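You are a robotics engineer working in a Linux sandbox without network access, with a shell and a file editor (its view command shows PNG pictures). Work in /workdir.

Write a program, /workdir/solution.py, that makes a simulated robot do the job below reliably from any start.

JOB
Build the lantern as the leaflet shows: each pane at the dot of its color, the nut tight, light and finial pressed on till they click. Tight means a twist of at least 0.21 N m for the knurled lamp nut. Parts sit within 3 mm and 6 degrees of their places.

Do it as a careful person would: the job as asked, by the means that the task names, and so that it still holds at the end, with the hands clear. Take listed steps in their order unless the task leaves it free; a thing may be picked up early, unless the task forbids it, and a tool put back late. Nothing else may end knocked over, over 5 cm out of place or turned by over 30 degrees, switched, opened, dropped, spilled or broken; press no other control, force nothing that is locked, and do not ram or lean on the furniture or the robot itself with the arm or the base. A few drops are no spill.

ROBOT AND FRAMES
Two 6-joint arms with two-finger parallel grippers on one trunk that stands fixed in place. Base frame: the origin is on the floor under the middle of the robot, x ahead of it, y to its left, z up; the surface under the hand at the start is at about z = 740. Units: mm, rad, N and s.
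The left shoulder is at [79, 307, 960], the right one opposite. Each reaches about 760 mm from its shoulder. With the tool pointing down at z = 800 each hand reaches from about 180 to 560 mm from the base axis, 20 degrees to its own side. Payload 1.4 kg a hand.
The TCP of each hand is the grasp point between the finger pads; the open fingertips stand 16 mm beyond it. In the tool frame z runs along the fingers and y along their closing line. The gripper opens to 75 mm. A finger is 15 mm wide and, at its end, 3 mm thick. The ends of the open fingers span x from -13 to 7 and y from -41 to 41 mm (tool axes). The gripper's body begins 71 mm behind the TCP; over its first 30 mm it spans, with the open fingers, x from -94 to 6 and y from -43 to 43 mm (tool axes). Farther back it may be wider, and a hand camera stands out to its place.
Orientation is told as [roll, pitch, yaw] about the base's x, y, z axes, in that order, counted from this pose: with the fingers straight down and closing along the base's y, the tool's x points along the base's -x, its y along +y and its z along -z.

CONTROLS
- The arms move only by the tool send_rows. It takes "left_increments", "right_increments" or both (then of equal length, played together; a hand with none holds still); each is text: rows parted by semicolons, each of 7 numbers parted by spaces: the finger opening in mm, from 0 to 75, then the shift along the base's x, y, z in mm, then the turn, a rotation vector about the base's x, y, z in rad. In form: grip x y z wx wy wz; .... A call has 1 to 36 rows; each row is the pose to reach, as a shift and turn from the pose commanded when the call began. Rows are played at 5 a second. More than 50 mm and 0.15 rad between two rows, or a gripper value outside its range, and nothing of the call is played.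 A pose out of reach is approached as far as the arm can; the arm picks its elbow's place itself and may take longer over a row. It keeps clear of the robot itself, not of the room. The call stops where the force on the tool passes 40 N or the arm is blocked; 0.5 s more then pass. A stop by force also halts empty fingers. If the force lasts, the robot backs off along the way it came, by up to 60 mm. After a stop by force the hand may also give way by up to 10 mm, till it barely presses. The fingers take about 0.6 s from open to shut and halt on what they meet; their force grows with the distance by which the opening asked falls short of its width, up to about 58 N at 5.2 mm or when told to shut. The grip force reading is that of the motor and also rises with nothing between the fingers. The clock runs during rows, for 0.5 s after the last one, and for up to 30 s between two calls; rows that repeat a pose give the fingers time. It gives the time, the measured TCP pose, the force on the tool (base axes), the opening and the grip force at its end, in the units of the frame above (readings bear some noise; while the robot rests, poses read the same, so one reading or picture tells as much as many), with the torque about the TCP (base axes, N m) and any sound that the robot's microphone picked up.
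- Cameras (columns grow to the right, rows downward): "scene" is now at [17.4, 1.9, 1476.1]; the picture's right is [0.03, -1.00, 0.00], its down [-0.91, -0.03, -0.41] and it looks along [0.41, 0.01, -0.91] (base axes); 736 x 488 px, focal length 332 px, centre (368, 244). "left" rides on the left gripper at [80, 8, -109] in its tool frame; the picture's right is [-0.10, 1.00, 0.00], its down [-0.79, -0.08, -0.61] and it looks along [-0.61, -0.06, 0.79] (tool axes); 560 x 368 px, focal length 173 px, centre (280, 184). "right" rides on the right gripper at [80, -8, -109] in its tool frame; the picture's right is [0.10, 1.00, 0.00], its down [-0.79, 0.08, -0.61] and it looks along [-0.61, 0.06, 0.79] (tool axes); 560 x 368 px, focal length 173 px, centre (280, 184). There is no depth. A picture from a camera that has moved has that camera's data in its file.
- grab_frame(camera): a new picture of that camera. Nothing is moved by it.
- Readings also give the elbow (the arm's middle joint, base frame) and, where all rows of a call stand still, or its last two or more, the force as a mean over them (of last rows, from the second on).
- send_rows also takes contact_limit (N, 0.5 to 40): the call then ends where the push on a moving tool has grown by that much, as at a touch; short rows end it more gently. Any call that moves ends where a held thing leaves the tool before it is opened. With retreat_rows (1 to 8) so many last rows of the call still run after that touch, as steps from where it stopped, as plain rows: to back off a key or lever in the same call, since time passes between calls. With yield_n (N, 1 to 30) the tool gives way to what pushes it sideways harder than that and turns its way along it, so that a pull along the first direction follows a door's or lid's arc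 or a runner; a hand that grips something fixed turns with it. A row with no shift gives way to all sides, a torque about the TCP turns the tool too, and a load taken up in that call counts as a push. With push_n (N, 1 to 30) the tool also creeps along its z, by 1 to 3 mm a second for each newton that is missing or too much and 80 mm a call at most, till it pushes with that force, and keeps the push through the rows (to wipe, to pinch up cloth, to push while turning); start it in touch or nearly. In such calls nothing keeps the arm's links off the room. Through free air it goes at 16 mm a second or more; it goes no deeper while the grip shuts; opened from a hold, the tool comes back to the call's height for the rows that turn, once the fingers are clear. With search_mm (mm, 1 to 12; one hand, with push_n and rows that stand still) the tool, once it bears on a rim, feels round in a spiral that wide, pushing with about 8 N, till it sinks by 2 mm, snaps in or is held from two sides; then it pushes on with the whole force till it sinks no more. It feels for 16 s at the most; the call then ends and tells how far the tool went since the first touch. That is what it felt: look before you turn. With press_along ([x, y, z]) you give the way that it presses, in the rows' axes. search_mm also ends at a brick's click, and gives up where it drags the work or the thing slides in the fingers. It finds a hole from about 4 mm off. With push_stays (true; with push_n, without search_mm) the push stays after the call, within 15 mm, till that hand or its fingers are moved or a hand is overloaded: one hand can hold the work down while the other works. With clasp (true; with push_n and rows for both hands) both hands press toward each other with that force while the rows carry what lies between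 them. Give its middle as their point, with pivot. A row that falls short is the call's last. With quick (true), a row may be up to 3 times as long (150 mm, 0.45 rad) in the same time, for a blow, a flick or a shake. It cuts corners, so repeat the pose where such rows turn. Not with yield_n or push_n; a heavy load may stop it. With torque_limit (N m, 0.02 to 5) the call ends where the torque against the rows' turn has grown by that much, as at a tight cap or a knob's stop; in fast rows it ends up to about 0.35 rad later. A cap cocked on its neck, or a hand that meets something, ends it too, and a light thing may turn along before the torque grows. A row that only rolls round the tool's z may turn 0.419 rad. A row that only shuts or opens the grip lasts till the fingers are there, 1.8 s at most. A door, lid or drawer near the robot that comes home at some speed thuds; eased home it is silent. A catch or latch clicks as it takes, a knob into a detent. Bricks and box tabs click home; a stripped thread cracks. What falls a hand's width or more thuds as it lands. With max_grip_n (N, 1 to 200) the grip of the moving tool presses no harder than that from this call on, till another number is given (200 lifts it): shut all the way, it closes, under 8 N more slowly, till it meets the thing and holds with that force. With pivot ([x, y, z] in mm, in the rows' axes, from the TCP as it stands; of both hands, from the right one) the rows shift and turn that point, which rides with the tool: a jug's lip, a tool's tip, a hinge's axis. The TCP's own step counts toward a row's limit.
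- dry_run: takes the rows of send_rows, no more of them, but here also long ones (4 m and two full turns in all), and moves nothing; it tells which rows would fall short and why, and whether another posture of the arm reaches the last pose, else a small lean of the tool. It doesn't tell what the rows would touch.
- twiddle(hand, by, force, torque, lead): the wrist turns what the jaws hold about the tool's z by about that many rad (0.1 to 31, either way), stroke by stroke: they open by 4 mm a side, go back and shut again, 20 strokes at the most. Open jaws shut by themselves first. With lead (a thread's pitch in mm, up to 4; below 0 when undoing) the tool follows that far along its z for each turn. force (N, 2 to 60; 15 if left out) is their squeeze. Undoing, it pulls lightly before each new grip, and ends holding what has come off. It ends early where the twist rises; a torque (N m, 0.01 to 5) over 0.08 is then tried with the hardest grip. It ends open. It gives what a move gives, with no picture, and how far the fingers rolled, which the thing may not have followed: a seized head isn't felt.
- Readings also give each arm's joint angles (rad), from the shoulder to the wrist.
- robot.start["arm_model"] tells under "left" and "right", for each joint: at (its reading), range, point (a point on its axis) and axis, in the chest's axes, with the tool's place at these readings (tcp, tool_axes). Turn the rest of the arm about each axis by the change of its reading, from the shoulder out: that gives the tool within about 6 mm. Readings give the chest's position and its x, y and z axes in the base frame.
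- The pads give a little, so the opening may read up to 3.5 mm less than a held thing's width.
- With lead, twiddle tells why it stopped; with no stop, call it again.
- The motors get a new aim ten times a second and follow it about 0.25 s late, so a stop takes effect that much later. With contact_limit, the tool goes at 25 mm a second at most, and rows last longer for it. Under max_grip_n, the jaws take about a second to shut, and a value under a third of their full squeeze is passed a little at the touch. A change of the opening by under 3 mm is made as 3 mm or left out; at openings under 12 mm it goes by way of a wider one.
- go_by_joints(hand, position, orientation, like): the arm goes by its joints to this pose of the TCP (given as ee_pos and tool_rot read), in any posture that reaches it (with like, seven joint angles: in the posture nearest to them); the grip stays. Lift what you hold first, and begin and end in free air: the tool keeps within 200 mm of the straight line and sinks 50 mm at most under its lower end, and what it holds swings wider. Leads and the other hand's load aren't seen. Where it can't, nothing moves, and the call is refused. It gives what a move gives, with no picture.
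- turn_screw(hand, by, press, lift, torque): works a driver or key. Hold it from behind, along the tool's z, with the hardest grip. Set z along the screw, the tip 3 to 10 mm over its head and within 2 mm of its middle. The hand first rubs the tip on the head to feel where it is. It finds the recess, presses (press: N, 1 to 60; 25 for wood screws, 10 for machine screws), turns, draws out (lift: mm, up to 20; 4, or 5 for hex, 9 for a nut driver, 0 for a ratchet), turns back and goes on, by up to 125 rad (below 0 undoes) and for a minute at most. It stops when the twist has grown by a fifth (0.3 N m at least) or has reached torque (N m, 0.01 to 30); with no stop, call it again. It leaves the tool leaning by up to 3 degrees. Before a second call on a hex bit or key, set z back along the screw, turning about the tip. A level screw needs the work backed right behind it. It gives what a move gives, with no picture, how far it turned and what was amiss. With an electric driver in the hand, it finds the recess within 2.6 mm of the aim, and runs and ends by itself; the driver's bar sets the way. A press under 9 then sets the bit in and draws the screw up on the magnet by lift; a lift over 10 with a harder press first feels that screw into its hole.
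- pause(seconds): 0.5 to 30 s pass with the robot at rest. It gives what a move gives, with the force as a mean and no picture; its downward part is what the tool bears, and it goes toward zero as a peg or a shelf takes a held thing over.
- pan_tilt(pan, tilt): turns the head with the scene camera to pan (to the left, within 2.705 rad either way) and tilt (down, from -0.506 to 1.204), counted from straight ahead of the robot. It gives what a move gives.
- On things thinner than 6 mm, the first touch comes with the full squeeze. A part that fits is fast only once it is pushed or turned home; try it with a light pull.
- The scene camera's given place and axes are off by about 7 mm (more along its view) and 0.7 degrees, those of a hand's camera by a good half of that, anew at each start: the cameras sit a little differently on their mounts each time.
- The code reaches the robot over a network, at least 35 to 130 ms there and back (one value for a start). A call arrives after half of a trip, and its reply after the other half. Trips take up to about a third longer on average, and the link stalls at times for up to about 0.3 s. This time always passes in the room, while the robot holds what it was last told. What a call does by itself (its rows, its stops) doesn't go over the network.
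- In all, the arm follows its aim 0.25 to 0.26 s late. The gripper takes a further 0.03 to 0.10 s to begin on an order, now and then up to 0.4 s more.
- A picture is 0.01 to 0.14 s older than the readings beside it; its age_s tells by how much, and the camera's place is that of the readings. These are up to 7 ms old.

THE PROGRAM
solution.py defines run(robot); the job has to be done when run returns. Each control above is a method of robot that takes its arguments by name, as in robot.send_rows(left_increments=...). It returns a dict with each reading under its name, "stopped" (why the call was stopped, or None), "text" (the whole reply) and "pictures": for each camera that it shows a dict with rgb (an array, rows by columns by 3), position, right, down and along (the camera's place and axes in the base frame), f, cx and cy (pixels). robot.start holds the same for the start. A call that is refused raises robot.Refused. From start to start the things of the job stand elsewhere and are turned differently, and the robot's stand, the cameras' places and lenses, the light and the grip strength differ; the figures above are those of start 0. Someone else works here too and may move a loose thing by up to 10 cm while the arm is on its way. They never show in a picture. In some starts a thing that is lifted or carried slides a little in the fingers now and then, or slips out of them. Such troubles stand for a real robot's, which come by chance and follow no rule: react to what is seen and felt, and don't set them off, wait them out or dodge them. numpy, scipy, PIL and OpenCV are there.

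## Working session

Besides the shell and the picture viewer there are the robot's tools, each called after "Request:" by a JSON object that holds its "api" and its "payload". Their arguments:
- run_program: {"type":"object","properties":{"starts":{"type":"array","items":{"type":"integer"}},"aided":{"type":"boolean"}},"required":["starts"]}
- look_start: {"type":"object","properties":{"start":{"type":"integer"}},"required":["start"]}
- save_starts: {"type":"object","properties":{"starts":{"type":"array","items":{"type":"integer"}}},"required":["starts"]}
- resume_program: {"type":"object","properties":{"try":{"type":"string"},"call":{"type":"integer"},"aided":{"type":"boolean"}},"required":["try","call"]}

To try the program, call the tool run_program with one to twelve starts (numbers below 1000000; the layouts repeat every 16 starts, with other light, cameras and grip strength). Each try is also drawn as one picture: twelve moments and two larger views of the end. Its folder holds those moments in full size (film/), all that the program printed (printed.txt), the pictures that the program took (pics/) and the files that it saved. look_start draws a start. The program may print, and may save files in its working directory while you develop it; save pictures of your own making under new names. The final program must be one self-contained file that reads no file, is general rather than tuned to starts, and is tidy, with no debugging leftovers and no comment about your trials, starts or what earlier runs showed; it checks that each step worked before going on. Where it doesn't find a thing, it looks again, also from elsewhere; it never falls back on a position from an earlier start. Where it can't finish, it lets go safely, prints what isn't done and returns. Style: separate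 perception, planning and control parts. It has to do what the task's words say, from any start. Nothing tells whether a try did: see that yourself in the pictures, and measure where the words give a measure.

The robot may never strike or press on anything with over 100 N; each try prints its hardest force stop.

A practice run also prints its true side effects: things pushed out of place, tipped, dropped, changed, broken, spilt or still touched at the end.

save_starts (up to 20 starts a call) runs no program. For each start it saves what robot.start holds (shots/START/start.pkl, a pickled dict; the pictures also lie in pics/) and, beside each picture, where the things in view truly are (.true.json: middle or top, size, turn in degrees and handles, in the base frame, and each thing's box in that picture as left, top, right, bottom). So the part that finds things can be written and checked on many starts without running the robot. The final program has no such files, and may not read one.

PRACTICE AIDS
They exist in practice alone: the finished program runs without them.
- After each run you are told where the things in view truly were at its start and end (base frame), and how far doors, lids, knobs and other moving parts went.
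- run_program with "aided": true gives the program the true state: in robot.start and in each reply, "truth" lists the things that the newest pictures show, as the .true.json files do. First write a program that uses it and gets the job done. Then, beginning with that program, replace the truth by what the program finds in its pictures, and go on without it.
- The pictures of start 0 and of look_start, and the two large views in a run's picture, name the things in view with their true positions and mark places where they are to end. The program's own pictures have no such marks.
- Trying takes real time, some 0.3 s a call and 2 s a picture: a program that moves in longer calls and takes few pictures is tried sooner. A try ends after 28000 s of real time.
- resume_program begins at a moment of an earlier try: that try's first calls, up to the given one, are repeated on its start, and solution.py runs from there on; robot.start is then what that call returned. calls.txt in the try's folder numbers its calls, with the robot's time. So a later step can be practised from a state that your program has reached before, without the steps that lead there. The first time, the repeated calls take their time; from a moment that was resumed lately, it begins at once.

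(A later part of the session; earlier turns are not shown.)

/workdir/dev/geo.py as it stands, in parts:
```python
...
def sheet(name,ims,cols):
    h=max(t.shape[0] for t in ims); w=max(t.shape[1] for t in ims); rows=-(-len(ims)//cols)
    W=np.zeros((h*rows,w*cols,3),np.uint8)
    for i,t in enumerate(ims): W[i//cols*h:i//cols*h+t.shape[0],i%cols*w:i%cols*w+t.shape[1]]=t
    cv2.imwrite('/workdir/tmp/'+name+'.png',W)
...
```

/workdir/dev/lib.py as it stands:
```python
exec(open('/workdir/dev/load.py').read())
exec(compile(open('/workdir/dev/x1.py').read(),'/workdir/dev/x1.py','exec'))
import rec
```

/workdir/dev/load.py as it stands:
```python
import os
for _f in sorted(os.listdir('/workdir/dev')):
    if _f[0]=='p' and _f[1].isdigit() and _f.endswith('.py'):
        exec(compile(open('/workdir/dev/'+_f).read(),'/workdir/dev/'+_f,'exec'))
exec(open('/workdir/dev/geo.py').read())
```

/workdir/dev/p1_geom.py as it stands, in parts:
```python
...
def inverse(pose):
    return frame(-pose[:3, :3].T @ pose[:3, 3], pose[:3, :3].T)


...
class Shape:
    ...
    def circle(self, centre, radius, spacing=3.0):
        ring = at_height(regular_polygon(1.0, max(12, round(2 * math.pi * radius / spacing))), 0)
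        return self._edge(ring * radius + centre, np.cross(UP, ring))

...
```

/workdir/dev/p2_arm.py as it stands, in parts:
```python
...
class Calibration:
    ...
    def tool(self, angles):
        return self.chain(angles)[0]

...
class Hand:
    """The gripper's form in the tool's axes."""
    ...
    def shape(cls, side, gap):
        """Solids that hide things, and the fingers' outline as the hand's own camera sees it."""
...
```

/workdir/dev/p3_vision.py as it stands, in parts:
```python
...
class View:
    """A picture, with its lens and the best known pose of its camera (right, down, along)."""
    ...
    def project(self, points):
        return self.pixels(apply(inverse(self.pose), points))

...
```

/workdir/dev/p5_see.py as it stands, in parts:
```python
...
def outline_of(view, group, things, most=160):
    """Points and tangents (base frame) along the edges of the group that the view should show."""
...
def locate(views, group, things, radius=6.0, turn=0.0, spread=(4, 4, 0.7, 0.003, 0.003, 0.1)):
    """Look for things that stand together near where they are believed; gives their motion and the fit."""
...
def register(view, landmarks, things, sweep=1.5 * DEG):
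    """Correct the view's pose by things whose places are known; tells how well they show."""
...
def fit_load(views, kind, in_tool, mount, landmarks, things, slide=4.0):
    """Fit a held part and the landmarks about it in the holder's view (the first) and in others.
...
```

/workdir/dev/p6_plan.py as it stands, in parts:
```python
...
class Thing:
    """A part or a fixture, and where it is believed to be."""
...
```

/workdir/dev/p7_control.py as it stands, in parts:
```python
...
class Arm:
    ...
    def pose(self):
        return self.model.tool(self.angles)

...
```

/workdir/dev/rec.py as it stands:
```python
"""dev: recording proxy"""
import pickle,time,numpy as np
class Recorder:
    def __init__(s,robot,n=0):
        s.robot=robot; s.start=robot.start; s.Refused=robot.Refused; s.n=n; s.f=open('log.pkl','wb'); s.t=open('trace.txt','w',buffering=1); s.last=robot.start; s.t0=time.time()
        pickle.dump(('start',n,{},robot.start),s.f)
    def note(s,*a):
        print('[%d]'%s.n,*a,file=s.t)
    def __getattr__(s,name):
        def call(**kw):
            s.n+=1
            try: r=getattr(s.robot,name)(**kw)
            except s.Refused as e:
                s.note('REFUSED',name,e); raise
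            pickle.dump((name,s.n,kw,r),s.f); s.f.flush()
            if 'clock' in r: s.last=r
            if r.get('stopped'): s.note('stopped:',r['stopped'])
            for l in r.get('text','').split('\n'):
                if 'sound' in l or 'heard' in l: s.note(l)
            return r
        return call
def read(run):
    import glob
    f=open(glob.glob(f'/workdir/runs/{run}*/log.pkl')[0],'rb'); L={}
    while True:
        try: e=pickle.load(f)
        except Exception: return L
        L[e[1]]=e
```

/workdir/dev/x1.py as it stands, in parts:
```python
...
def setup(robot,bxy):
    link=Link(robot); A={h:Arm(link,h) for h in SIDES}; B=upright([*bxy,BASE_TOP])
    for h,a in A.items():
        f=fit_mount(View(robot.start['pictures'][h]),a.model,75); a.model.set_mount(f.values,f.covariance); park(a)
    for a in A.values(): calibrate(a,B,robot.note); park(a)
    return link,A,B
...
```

```bash
cd /workdir; cat > dev/bench.py <<'E'
"""offline replay of measurements"""
def loads(path):
    f=open(path,'rb')
    while True:
        try: yield pickle.load(f)
        except EOFError: return
def cases(run,tag='measure'):
    import rec
    L=rec.read(run)
    for d in loads(glob.glob(f'/workdir/runs/{run}*/dumps.pkl')[0]):
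        if d['tag']!=tag: continue
        k=len(d['poses']); d['pics']=[list(L[d['n']-k+1+i][3]['pictures'].values())[0] for i in range(k)]; d['run']=run
        yield d
def scene(d):
    vs=[View(p) for p in d['pics']]
    for v,P,T,g,M,s in zip(vs,d['poses'],d['tools'],d['gaps'],d['mounts'],(d['side'],-d['side'])):
        v.pose=P.copy(); v.tool=T; v.blockers=[(Hand.shape(s,round(g)),inverse(M),1.5)]
    if len(vs)>1: vs[1].blockers.append((Hand.shape(d['side'],round(d['gaps'][0])),inverse(vs[1].pose)@vs[0].tool,2.0))
    things=[Thing(*t) for t in d['things']]
    return vs,things,[things[k] for k in d['lantern']]
def overlay(v,group,things,sc=2,half=None,centre=None,label=None):
    im=cv2.resize(v.rgb[:,:,::-1].clip(0,255).astype(np.uint8),None,fx=sc,fy=sc,interpolation=cv2.INTER_CUBIC)
    for i,t in enumerate(group):
        P,_=outline_of(v,[t],things,9999)
        for p in v.project(P): cv2.circle(im,tuple(int(round(x)) for x in (p+0.5)*sc-0.5),1,(255,0,255) if i else (255,255,0),-1)
    if half:
        h=np.broadcast_to(half,2); c=np.clip(v.project(group[0].middle if centre is None else centre),h,v.size-h).astype(int); im=im[(c[1]-h[1])*sc:(c[1]+h[1])*sc,(c[0]-h[0])*sc:(c[0]+h[0])*sc].copy()
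    im=im[::-1,::-1].copy() if v.focal<250 else im
    if label: cv2.putText(im,str(label),(3,14),0,0.5,(0,255,255),1)
    return im
E
sed -i "s#^import rec#exec(open('/workdir/dev/bench.py').read())\nimport rec#" dev/lib.py
cat > tmp/b1.py <<'E'
import sys; sys.path.insert(0,'/workdir/dev')
from lib import *
import cProfile,pstats
C=list(cases('021'))+list(cases('022')); print(len(C))
def one(d):
    vs,things,lan=scene(d); held=Thing(d['kind'],vs[0].tool@d['in_tool'])
    m,f=locate(vs,lan,things+[held],7,3*DEG)
    for t in lan: t.pose=m@t.pose
    r=[register(v,lan,things+[held]) for v in vs]
    G,T,f=fit_load(vs,d['kind'],d['in_tool'],d['mount'],lan,things,2.5)
    return vs,things,lan,Thing(d['kind'],T@G)
pr=cProfile.Profile(); pr.enable(); ims=[]
for d in (C[2],C[13],C[24]):
    t=time.time(); vs,things,lan,held=one(d); print(d['n'],time.time()-t)
    for v in vs: ims.append(overlay(v,[held]+lan,things+[held],3,(110,90),held.pose[:3,3],d['n']))
pr.disable(); pstats.Stats(pr).sort_stats('cumtime').print_stats(14)
sheet('m',ims[::2]+ims[1::2],3)
E
python tmp/b1.py | cut -c1-150
```

```text
27
461 1.2965404987335205
603 1.4848027229309082
733 1.4834966659545898
         1447430 function calls (1447418 primitive calls) in 4.731 seconds

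   Ordered by: cumulative time
   List reduced from 269 to 14 due to restriction <14>

   ncalls  tottime  percall  cumtime  percall filename:lineno(function)
        3    0.000    0.000    4.264    1.421 /workdir/tmp/b1.py:5(one)
       12    0.051    0.004    2.789    0.232 /workdir/dev/p3_vision.py:122(fit_edges)
     1044    0.127    0.000    2.651    0.003 /workdir/dev/p3_vision.py:56(edges)
    16568    1.599    0.000    1.909    0.000 /workdir/dev/p1_geom.py:204(hides)
        3    0.000    0.000    1.814    0.605 /workdir/dev/p5_see.py:70(locate)
        6    0.002    0.000    1.203    0.200 /workdir/dev/p5_see.py:88(register)
        3    0.000    0.000    1.201    0.400 /workdir/dev/p5_see.py:100(fit_load)
       12    0.004    0.000    1.043    0.087 /workdir/dev/p5_see.py:46(best_motion)
       96    0.010    0.000    0.995    0.010 /workdir/dev/p5_see.py:20(outline_of)
      450    0.151    0.000    0.764    0.002 /workdir/dev/p5_see.py:7(may_hide)
     1044    0.107    0.000    0.591    0.001 /workdir/dev/p1_geom.py:186(edges_from)
     1044    0.017    0.000    0.510    0.000 /workdir/dev/p3_vision.py:48(blocked)
        6    0.023    0.004    0.467    0.078 <string>:21(overlay)
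```

View /workdir/tmp/m.png

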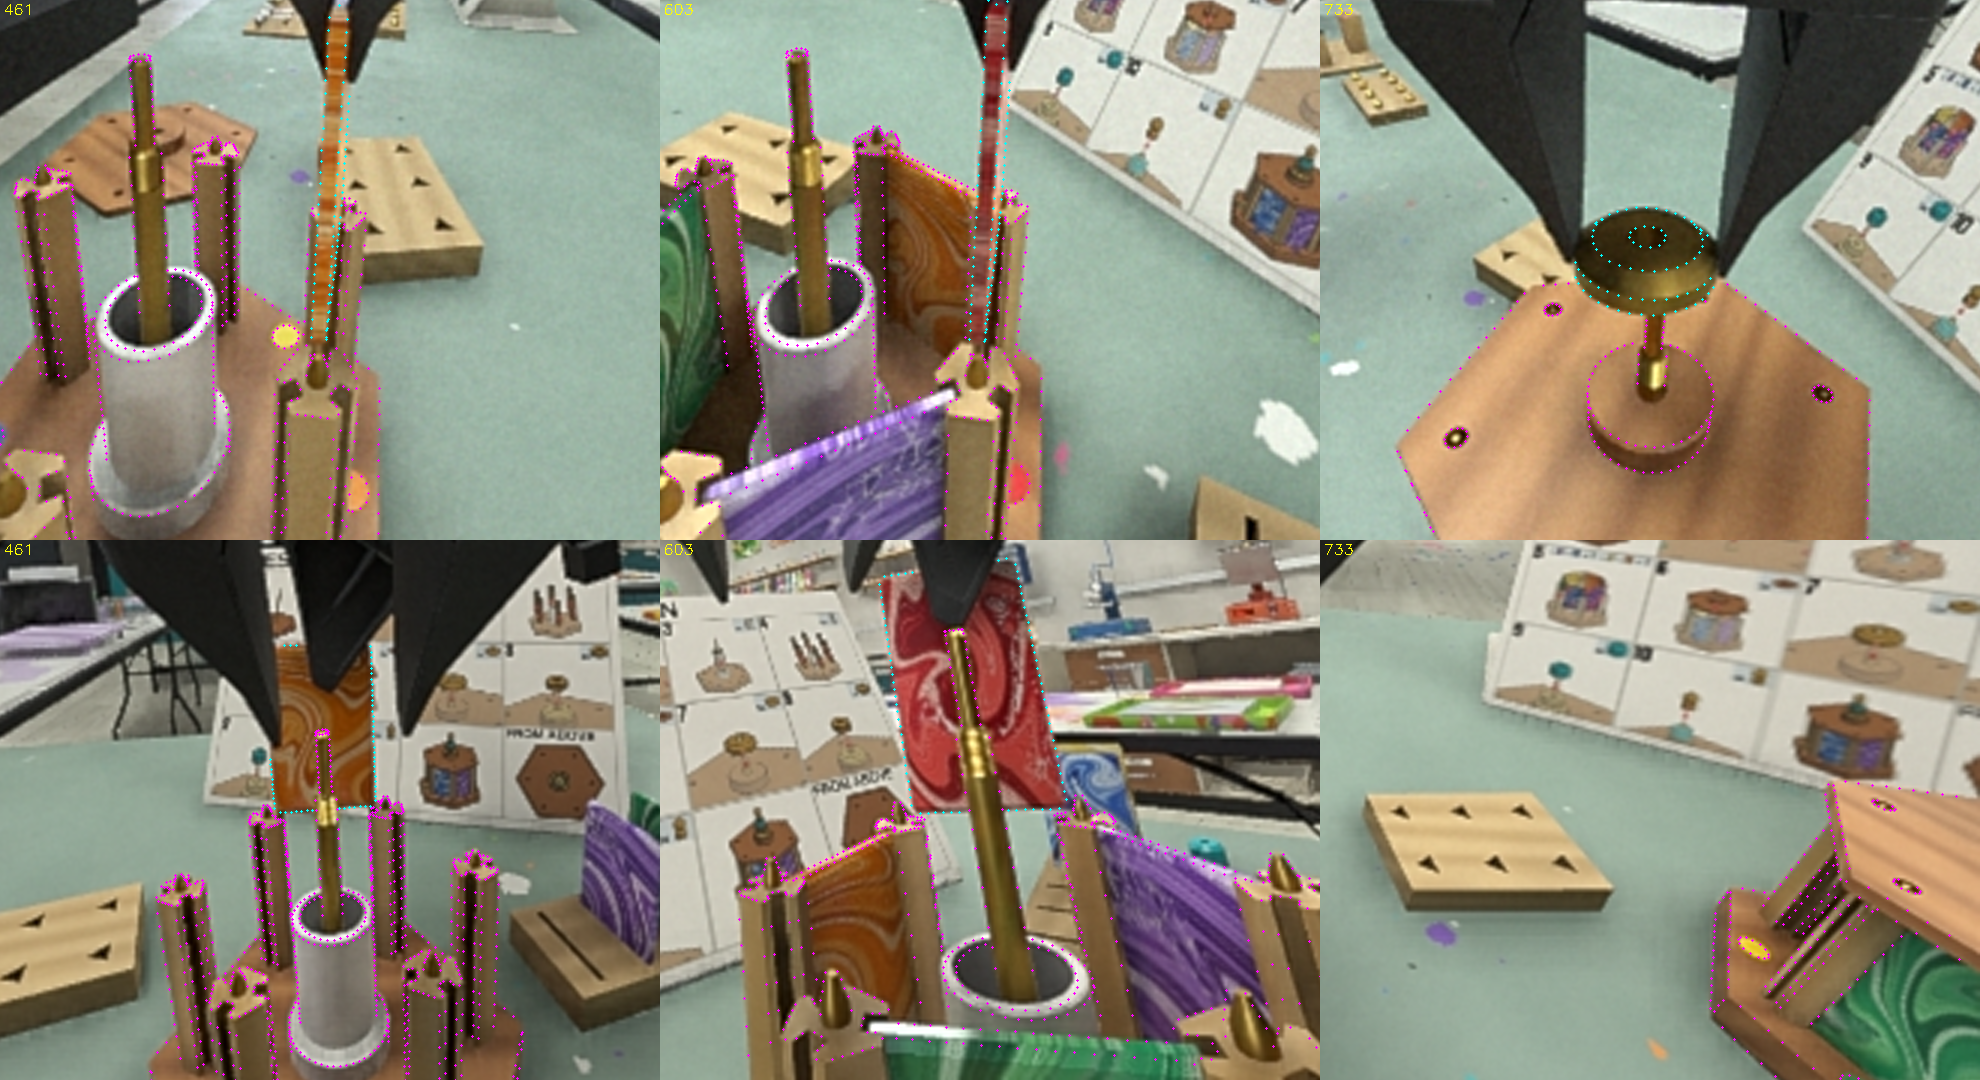

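```bash
cd /workdir; ls dev runs | head -80; wc -l dev/*.py; cat dev/p1_geom.py dev/p2_arm.py
```

```text
dev:
__pycache__
bench.py
geo.py
kin.py
lib.py
load.py
mont.py
p1_geom.py
p2_arm.py
p3_vision.py
p4_parts.py
p5_see.py
p6_plan.py
p7_control.py
p8_skills.py
rec.py
rig.py
tr.sh
x1.py

runs:
002_start5
003_start3
003_start5
004_start0
004_start1
004_start14
004_start3
004_start5
004_start8
005_start0
006_start0
007_start0
008_start0
009_start0
010_start0
011_start0
012_start0
013_start0
014_start0
015_start0
016_start0
017_start0
018_start0
019_start0
020_start0
021_start0
022_start0
023_start0
024_start0
   30 dev/bench.py
   71 dev/geo.py
   41 dev/kin.py
    4 dev/lib.py
    5 dev/load.py
   19 dev/mont.py
  235 dev/p1_geom.py
  195 dev/p2_arm.py
  160 dev/p3_vision.py
   93 dev/p4_parts.py
  128 dev/p5_see.py
  214 dev/p6_plan.py
  178 dev/p7_control.py
  121 dev/p8_skills.py
   28 dev/rec.py
   57 dev/rig.py
  123 dev/x1.py
 1702 total
import collections
import functools
import itertools
import math

import cv2
import numpy as np
from scipy.sparse.csgraph import dijkstra
from scipy.spatial import ConvexHull
from scipy.spatial.distance import cdist
from scipy.spatial.transform import Rotation

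cv2.setNumThreads(1)


# =============================================================================
# Geometry. Poses are 4x4 matrices; lengths are mm, angles rad.
# =============================================================================

UP = np.array([0.0, 0.0, 1.0])
DEG = math.pi / 180


def rotation(vector):
    return cv2.Rodrigues(np.asarray(vector, float).reshape(3, 1))[0]


def rotation_vector(matrix):
    return Rotation.from_matrix(matrix[:3, :3]).as_rotvec()


def frame(position=(0, 0, 0), turn=(0, 0, 0)):
    """A pose from a position and either a rotation vector or a matrix."""
    turn = np.asarray(turn, float)
    pose = np.eye(4)
    pose[:3, :3] = turn if turn.ndim == 2 else rotation(turn)
    pose[:3, 3] = position
    return pose


def upright(position, yaw=0.0):
    return frame(position, (0, 0, yaw))


def inverse(pose):
    return frame(-pose[:3, :3].T @ pose[:3, 3], pose[:3, :3].T)


def apply(pose, points):
    return np.asarray(points, float) @ pose[:3, :3].T + pose[:3, 3]


def shifted(pose, shift):
    return frame(pose[:3, 3] + shift, pose[:3, :3])


def nudged(pose, step):
    """The pose shifted and turned about its origin, both in the outer axes."""
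    return frame(pose[:3, 3] + step[:3], rotation(step[3:6]) @ pose[:3, :3])


def turned_about(pose, point, turn):
    spin = rotation(turn)
    return frame(point - spin @ point, spin) @ pose


def difference(target, pose):
    """The step that nudges pose onto target."""
    return np.r_[target[:3, 3] - pose[:3, 3], rotation_vector(target[:3, :3] @ pose[:3, :3].T)]


def straight_line(start, end, spacing=5.0):
    """Poses from start to end, both included."""
    step = difference(end, start)
    count = math.ceil(max(length(step[:3]), 150 * length(step[3:]), 1e-6) / spacing)
    return np.array([nudged(start, step * k / count) for k in range(count + 1)])


def unit(vector):
    vector = np.asarray(vector, float)
    return vector / np.maximum(np.linalg.norm(vector, axis=-1, keepdims=True), 1e-9)


def length(vector):
    return float(np.linalg.norm(vector))


def heading(angle):
    return np.array([math.cos(angle), math.sin(angle), 0.0])


def azimuth(vector):
    return math.atan2(vector[1], vector[0])


def wrap(angle, period=2 * math.pi):
    return (angle + period / 2) % period - period / 2


def yaw_of(pose):
    return azimuth(pose[:3, 0])


def lean_of(pose):
    return math.acos(np.clip(pose[2, 2], -1, 1))


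def regular_polygon(radius, sides, phase=0.0, centre=(0, 0)):
    angles = phase + np.arange(sides) * 2 * math.pi / sides
    return np.c_[np.cos(angles), np.sin(angles)] * radius + centre[:2]


def at_height(outline, z):
    return np.c_[outline, np.full(len(outline), float(z))]


def nearest_rotation(matrix):
    u, _, vt = np.linalg.svd(matrix)
    return u @ vt


class Shape:
    """A rigid thing: convex solids that hide and collide, and edges that show in pictures."""

    FACES = 20

    def __init__(self):
        self.points = np.zeros((0, 3))
        self.tangents = np.zeros((0, 3))
        self.solids = np.zeros((0, self.FACES, 4))
        self.corners = np.zeros((0, 3))
        self.cones = []

    def line(self, a, b, spacing=3.0):
        a, b = np.asarray(a, float), np.asarray(b, float)
        count = max(1, round(length(b - a) / spacing) - 1)
        along = np.arange(1, count + 1)[:, None] / (count + 1)
        return self._edge(a + along * (b - a), np.tile(unit(b - a), (count, 1)))

    def loop(self, corners, spacing=3.0):
        for a, b in zip(corners, np.roll(corners, -1, axis=0)):
            self.line(a, b, spacing)
        return self

    def circle(self, centre, radius, spacing=3.0):
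        ring = at_height(regular_polygon(1.0, max(12, round(2 * math.pi * radius / spacing))), 0)
        return self._edge(ring * radius + centre, np.cross(UP, ring))

    def solid(self, corners):
        planes = np.unique(ConvexHull(corners).equations.round(5), axis=0)
        padded = np.tile([0.0, 0.0, 0.0, -1e6], (self.FACES, 1))
        padded[:len(planes)] = planes
        self.solids = np.concatenate([self.solids, padded[None]])
        self.corners = np.vstack([self.corners, corners])
        return self

    def box(self, low, high):
        return self.solid(np.array(list(itertools.product(*zip(low, high))), float))

    def prism(self, outline, low, high, spacing=None):
        """An upright convex prism; its edges are used only if they are given a spacing."""
        bottom, top = at_height(outline, low), at_height(outline, high)
        if spacing:
            self.loop(bottom, spacing).loop(top, spacing)
            for a, b in zip(bottom, top):
                self.line(a, b, spacing)
        return self.solid(np.vstack([bottom, top]))

    def lathe(self, profile, spacing=3.0, centre=(0, 0), rims=True):
        """A body of revolution about z, from (radius, height) pairs going upward."""
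        for (r0, z0), (r1, z1) in zip(profile, profile[1:]):
            if z1 > z0:
                self.cones.append((np.array([*centre, 0.0]), r0, z0, r1, z1, spacing))
                self.solid(np.vstack([at_height(regular_polygon(r, 16, centre=centre), z)
                                      for r, z in ((r0, z0), (r1, z1))]))
        for radius, z in profile if rims else ():
            if radius > 2:
                self.circle((*centre, z), radius, spacing)
        return self

    def _edge(self, points, tangents):
        self.points = np.vstack([self.points, points])
        self.tangents = np.vstack([self.tangents, tangents])
        return self

    def edges_from(self, eye):
        """Points and tangents of the edges and contours seen from eye (own axes)."""
        points, tangents = [self.points], [self.tangents]
        for centre, r0, z0, r1, z1, spacing in self.cones:
            x, y, z = eye - centre
            cosine = (r0 + (r1 - r0) * (z - z0) / (z1 - z0)) / max(math.hypot(x, y), 1e-6)
            if abs(cosine) < 0.98:
                count = max(1, round(math.hypot(r1 - r0, z1 - z0) / spacing))
                along = (np.arange(count)[:, None] + 0.5) / count
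                for side in (-1, 1):
                    out = heading(math.atan2(y, x) + side * math.acos(cosine))
                    a, b = centre + out * r0 + UP * z0, centre + out * r1 + UP * z1
                    points.append(a + along * (b - a))
                    tangents.append(np.tile(unit(b - a), (count, 1)))
        points, tangents = np.vstack(points), np.vstack(tangents)
        seen = ~self.hides(points, eye, -0.1)
        return points[seen], tangents[seen]

    def hides(self, points, eye, margin):
        """Which points lie behind or inside the solids, grown by margin, as seen from eye."""
        if not len(self.solids) or not len(points):
            return np.zeros(len(points), bool)
        normals, offsets = self.solids[..., :3], self.solids[..., 3] - margin
        start = normals @ points.T + offsets[..., None]
        change = (normals @ eye + offsets)[..., None] - start
        change[np.abs(change) < 1e-9] = 1e-9
        crossing = -start / change
        enter = np.where(change < 0, crossing, 0.0).max(axis=1)
        leave = np.where(change > 0, crossing, 1.0).min(axis=1)
        return (np.maximum(enter, 0) < np.minimum(leave, 1)).any(axis=0)

    def clearance(self, points):
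        """A lower bound of each point's distance from the solids."""
        return (self.solids[..., :3] @ points.T + self.solids[..., 3:]).max(axis=1).min(axis=0)

    def bounds(self):
        return self.corners.min(axis=0), self.corners.max(axis=0)

    def middle(self):
        return np.mean(self.bounds, axis=0)

    def balls(self):
        """Balls (x, y, z, radius) that roughly fill the shape."""
        axes = [np.linspace(low + 2, high - 2, math.ceil((high - low) / 14) + 1) for low, high in zip(*self.bounds)]
        grid = np.unique(np.array(list(itertools.product(*axes))), axis=0)
        grid = grid[self.clearance(grid) < 3]
        return np.c_[grid, np.full(len(grid), 3.0)]


# =============================================================================
# Model of the robot. Its joints are turn, shoulder, elbow, wrist pitch, wrist yaw and roll.
# =============================================================================

SIDES = {"left": 1, "right": -1}
TOOL_DOWN = np.diag([-1.0, 1.0, -1.0])


def tool_pose(position, yaw=0.0, tilt=0.0):
    """The tool with its closing line level, pointing down and tilted toward the heading yaw."""
    return frame(position, rotation(UP * yaw) @ rotation((0, -tilt, 0)) @ TOOL_DOWN)


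class Linkage:
    """Closed-form kinematics of one arm; every method takes stacks of poses or joints."""

    SHOULDER_OUT, UPPER, FORE, WRIST = 20.0, 264.0, (-60.0, 245.0), 74.0
    WRIST_TO_TCP = np.array([44.0, 0.0, 166.4])
    LOW = np.array([-2.55, -1.536, 0.035, -1.536, -1.536, -2.059])
    HIGH = np.array([2.55, 2.059, 3.054, 1.536, 1.536, 2.059])

    def __init__(self, side, chest):
        self.root = np.asarray(chest, float) + (60.0, 300.0 * side, 0.0)

    def joints(self, poses, offsets=0.0):
        """Joint angles, and how far (rad) they are from the nearest limit; below 0 out of reach."""
        axes = poses[..., :3, :3]
        wrist = poses[..., :3, 3] - axes @ self.WRIST_TO_TCP - self.root
        turn = np.arctan2(wrist[..., 1], wrist[..., 0])
        out = np.stack([np.cos(turn), np.sin(turn), np.zeros_like(turn)], axis=-1)
        along = axes[..., 2]
        pitch = np.arctan2((along * out).sum(axis=-1), along[..., 2])
        pitch = np.where(pitch < -0.5, pitch + 2 * math.pi, pitch)
        yaw = np.arcsin(np.clip(np.cross(out, along)[..., 2], -1, 1))
        across = out * np.cos(pitch)[..., None] - UP * np.sin(pitch)[..., None]
        roll = np.arctan2(-(across * axes[..., 1]).sum(axis=-1), (across * axes[..., 0]).sum(axis=-1))
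        u = np.hypot(wrist[..., 0], wrist[..., 1]) - self.SHOULDER_OUT - self.WRIST * np.sin(pitch)
        z = wrist[..., 2] - self.WRIST * np.cos(pitch)
        fore = math.hypot(*self.FORE)
        cosine = (u * u + z * z - self.UPPER ** 2 - fore ** 2) / (2 * self.UPPER * fore)
        bend = np.arccos(np.clip(cosine, -1, 1))
        shoulder = np.arctan2(u, z) - np.arctan2(fore * np.sin(bend), self.UPPER + fore * np.cos(bend))
        elbow = bend - math.atan2(*self.FORE)
        angles = np.stack([turn, shoulder, elbow, pitch - shoulder - elbow, yaw, roll], axis=-1) - offsets
        margin = np.minimum(angles - self.LOW, self.HIGH - angles).min(axis=-1)
        return angles, np.minimum(margin, np.minimum(bend - 0.3, (1 - cosine) * 4))

    def chain(self, angles):
        """The tool's pose, and each joint's axis and a point on it."""
        turn, shoulder, elbow, wrist, yaw, roll = np.moveaxis(np.asarray(angles, float), -1, 0)[..., None]
        out = np.concatenate([np.cos(turn), np.sin(turn), np.zeros_like(turn)], axis=-1)
        side = np.cross(UP, out)

        def pitched(angle):
            return out * np.cos(angle) - UP * np.sin(angle), out * np.sin(angle) + UP * np.cos(angle)

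        points = [self.root + 0 * out, self.root + self.SHOULDER_OUT * out]
        points.append(points[-1] + self.UPPER * pitched(shoulder)[1])
        across, along = pitched(shoulder + elbow)
        points.append(points[-1] + self.FORE[0] * across + self.FORE[1] * along)
        across, along = pitched(shoulder + elbow + wrist)
        points += [points[-1] + self.WRIST * along] * 2
        z = along * np.cos(yaw) + side * np.sin(yaw)
        x = across * np.cos(roll) + np.cross(z, across) * np.sin(roll)
        poses = np.zeros(x.shape[:-1] + (4, 4))
        poses[..., :3, :3] = np.stack([x, np.cross(z, x), z], axis=-1)
        poses[..., :3, 3] = points[-1] + poses[..., :3, :3] @ self.WRIST_TO_TCP
        poses[..., 3, 3] = 1
        return poses, np.stack([UP + 0 * out, side, side, side, -across, z], axis=-2), np.stack(points, axis=-2)


class Calibration:
    """Where hand and camera truly are, given the readings; learnt from sightings of the base.

    Its values are six joint offsets, six joints' give under the arm's weight (rad per N m),
    the error of the camera's mount and the error of the arm's root.
    """

    MOUNTS = {1: frame((80, 7.7, -108.6), (-0.49664, -0.54734, 1.6017)),
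              -1: frame((80, -7.7, -108.6), (-0.53356, -0.48354, 1.41522))}
    GIVE = np.array([0.0, 0.03, 0.06, 0.35, 0.7, 0.3]) * DEG
    SPREAD = np.r_[np.array([0.6, 0.6, 0.6, 2.5, 2.5, 2.5, 0.01, 0.03, 0.04, 0.15, 0.2, 0.2]) * DEG,
                   2.2, 2.2, 4.0, 0.004, 0.004, 0.004, 15, 15, 10, 0.01, 0.012, 0.015]
    NOISE = np.array([0.5, 0.5, 0.5, 0.002, 0.002, 0.002])

    def __init__(self, side, chest):
        self.side, self.linkage = side, Linkage(side, chest)
        self.values = np.zeros(len(self.SPREAD))
        self.whitening = np.diag(1 / self.SPREAD)
        self.expected = self.values.copy()
        self.sightings = []

    def mount(self, values=None):
        values = self.values if values is None else values
        return self.MOUNTS[self.side] @ frame(values[12:15], values[15:18])

    def _root(self, values):
        return shifted(turned_about(np.eye(4), self.linkage.root, values[21:24]), values[18:21])

    def _weight_torques(self, angles):
        tool, axes, points = self.linkage.chain(angles)
        gripper = tool[..., :3, 3] + tool[..., :3, :3] @ (-40.0, 0.0, -95.0)
        centres = np.concatenate([(points[..., :5, :] + points[..., 1:, :]) / 2, gripper[..., None, :]], axis=-2)
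        weights = np.triu(np.tile([0.0, 1.4, 1.0, 0.45, 0.4, 0.7], (6, 1))) * 9.81e-3
        levers = weights @ centres - weights.sum(axis=1)[:, None] * points
        return (axes * np.cross(UP, levers)).sum(axis=-1)

    def chain(self, angles, values=None):
        """The true pose of the tool and places of the joints at these joint readings."""
        values = self.values if values is None else values
        bent = angles + values[:6] + (self.GIVE + values[6:12]) * self._weight_torques(angles)
        tool, _, points = self.linkage.chain(bent)
        root = self._root(values)
        return root @ tool, apply(root, points)

    def tool(self, angles):
        return self.chain(angles)[0]

    def joints(self, poses):
        """The joint readings that bring the tool to these true poses, and their margins."""
        angles, margin = self.linkage.joints(inverse(self._root(self.values)) @ poses, self.values[:6])
        return angles - (self.GIVE + self.values[6:12]) * self._weight_torques(angles), margin

    def set_mount(self, values, covariance):
        floor = np.diag([0.3, 0.3, 0.5, 0.002, 0.002, 0.002]) ** 2
        self.values[12:18] = self.expected[12:18] = values
        self.whitening[12:18, 12:18] = np.linalg.cholesky(np.linalg.inv(covariance + floor)).T

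    def learn(self, angles, seen, true):
        """Take in that a thing at the pose true was seen at the pose seen in the camera."""
        self.sightings.append((angles, inverse(seen), true))
        angles, back, true = (np.array(column) for column in zip(*self.sightings))

        def misses(values):
            error = np.linalg.inv(true) @ self.chain(angles, values)[0] @ self.mount(values) @ np.linalg.inv(back)
            return np.c_[error[:, :3, 3], Rotation.from_matrix(error[:, :3, :3]).as_rotvec()] / self.NOISE

        for _ in range(2):
            miss = misses(self.values)
            weights = 1 / np.sqrt(1 + (miss ** 2).sum(axis=1, keepdims=True) / 30)
            slopes = np.column_stack([((misses(self.values + step) - miss) * weights).ravel() / step.max()
                                      for step in np.diag(self.SPREAD * 1e-3)])
            wanted = np.r_[-(miss * weights).ravel(), self.whitening @ (self.expected - self.values)]
            self.values += np.linalg.lstsq(np.vstack([slopes, self.whitening]) * self.SPREAD, wanted,
                                           rcond=None)[0] * self.SPREAD


class Hand:
    """The gripper's form in the tool's axes."""

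    OPEN = 75.0
    LEVELS = np.array([16, 8, 0, -10, -25, -40, -53])
    THICKNESS = {-1: np.array([2.4, 3.9, 5.3, 7.0, 13.1, 19.4, 24.8]),
                 1: np.array([2.2, 3.9, 5.5, 7.6, 14.4, 21.4, 25.6])}
    NEAR_EDGE = {-1: 6.0 + (16 - LEVELS) * 0.0014, 1: 6.0 - (16 - LEVELS) * 0.027}
    FAR_EDGE = np.array([-6.6, -13.0, -19.8, -27.7, -39.9, -52.0, -63.0])

    @classmethod
    @functools.lru_cache(maxsize=64)
    def shape(cls, side, gap):
        """Solids that hide things, and the fingers' outline as the hand's own camera sees it."""
        shape = Shape()
        for finger in (-1, 1):
            way = finger * side
            back = np.c_[cls.NEAR_EDGE[finger], way * (gap / 2 + cls.THICKNESS[finger]), cls.LEVELS]
            face = np.c_[cls.NEAR_EDGE[finger], np.full(7, way * gap / 2), cls.LEVELS]
            far = np.c_[cls.FAR_EDGE, way * (gap / 2 + np.maximum(0, -cls.LEVELS) * 0.04), cls.LEVELS]
            for levels in ([0, 3], [3, 6]):
                shape.solid(np.vstack([back[levels], face[levels], far[levels]]))
            for k in range(6):
                shape.line(back[k], back[k + 1], 2.0)
            for k in range(4):
                shape.line(far[k], far[k + 1], 2.0)
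            shape.line(face[0], back[0], 0.6)
        reach = max(43.0, gap / 2 + 27)
        shape.box((-76, -reach, -72), (9, reach, -53)).box((-94, -45, -101), (7, 45, -71))
        return shape.lathe([(33, -200), (33, -101)], centre=(-44, 0), rims=False)

    @classmethod
    @functools.lru_cache(maxsize=64)
    def balls(cls, gap):
        """Balls (x, y, z, radius) that fill the hand."""
        balls = []
        for z, count in ((14.5, 3), (8, 3), (0, 4), (-9, 4), (-19, 4), (-31, 4), (-45, 3), (-60, 3)):
            radius = np.interp(-z, -cls.LEVELS, cls.THICKNESS[1]) / 2 + 0.5
            for x in np.linspace(7 - radius, np.interp(-z, -cls.LEVELS, cls.FAR_EDGE) + radius, count):
                balls += [(x, way * (gap / 2 + radius - 0.5), z, radius) for way in (-1, 1)]
        balls += [(x, y, -64, 12) for x in (-62, -34, -5) for y in (-32, -11, 11, 32)]
        balls += [(x, y, -85, 17) for x in (-80, -56, -32, -8) for y in (-30, -10, 10, 30)]
        balls += [(-44, 0, z, 35) for z in (-115, -140)]
        balls += [(x, y, z, 6) for x, z in ((-70, -59), (-88, -77)) for y in (-36, -20, -7, 0, 7, 20, 36)]
        balls += [(x, 0, -122, 12) for x in (5, 25, 45, 65)] + [(84, y, -116, 14) for y in (-9, 9)]
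        return np.array(balls, float)
```

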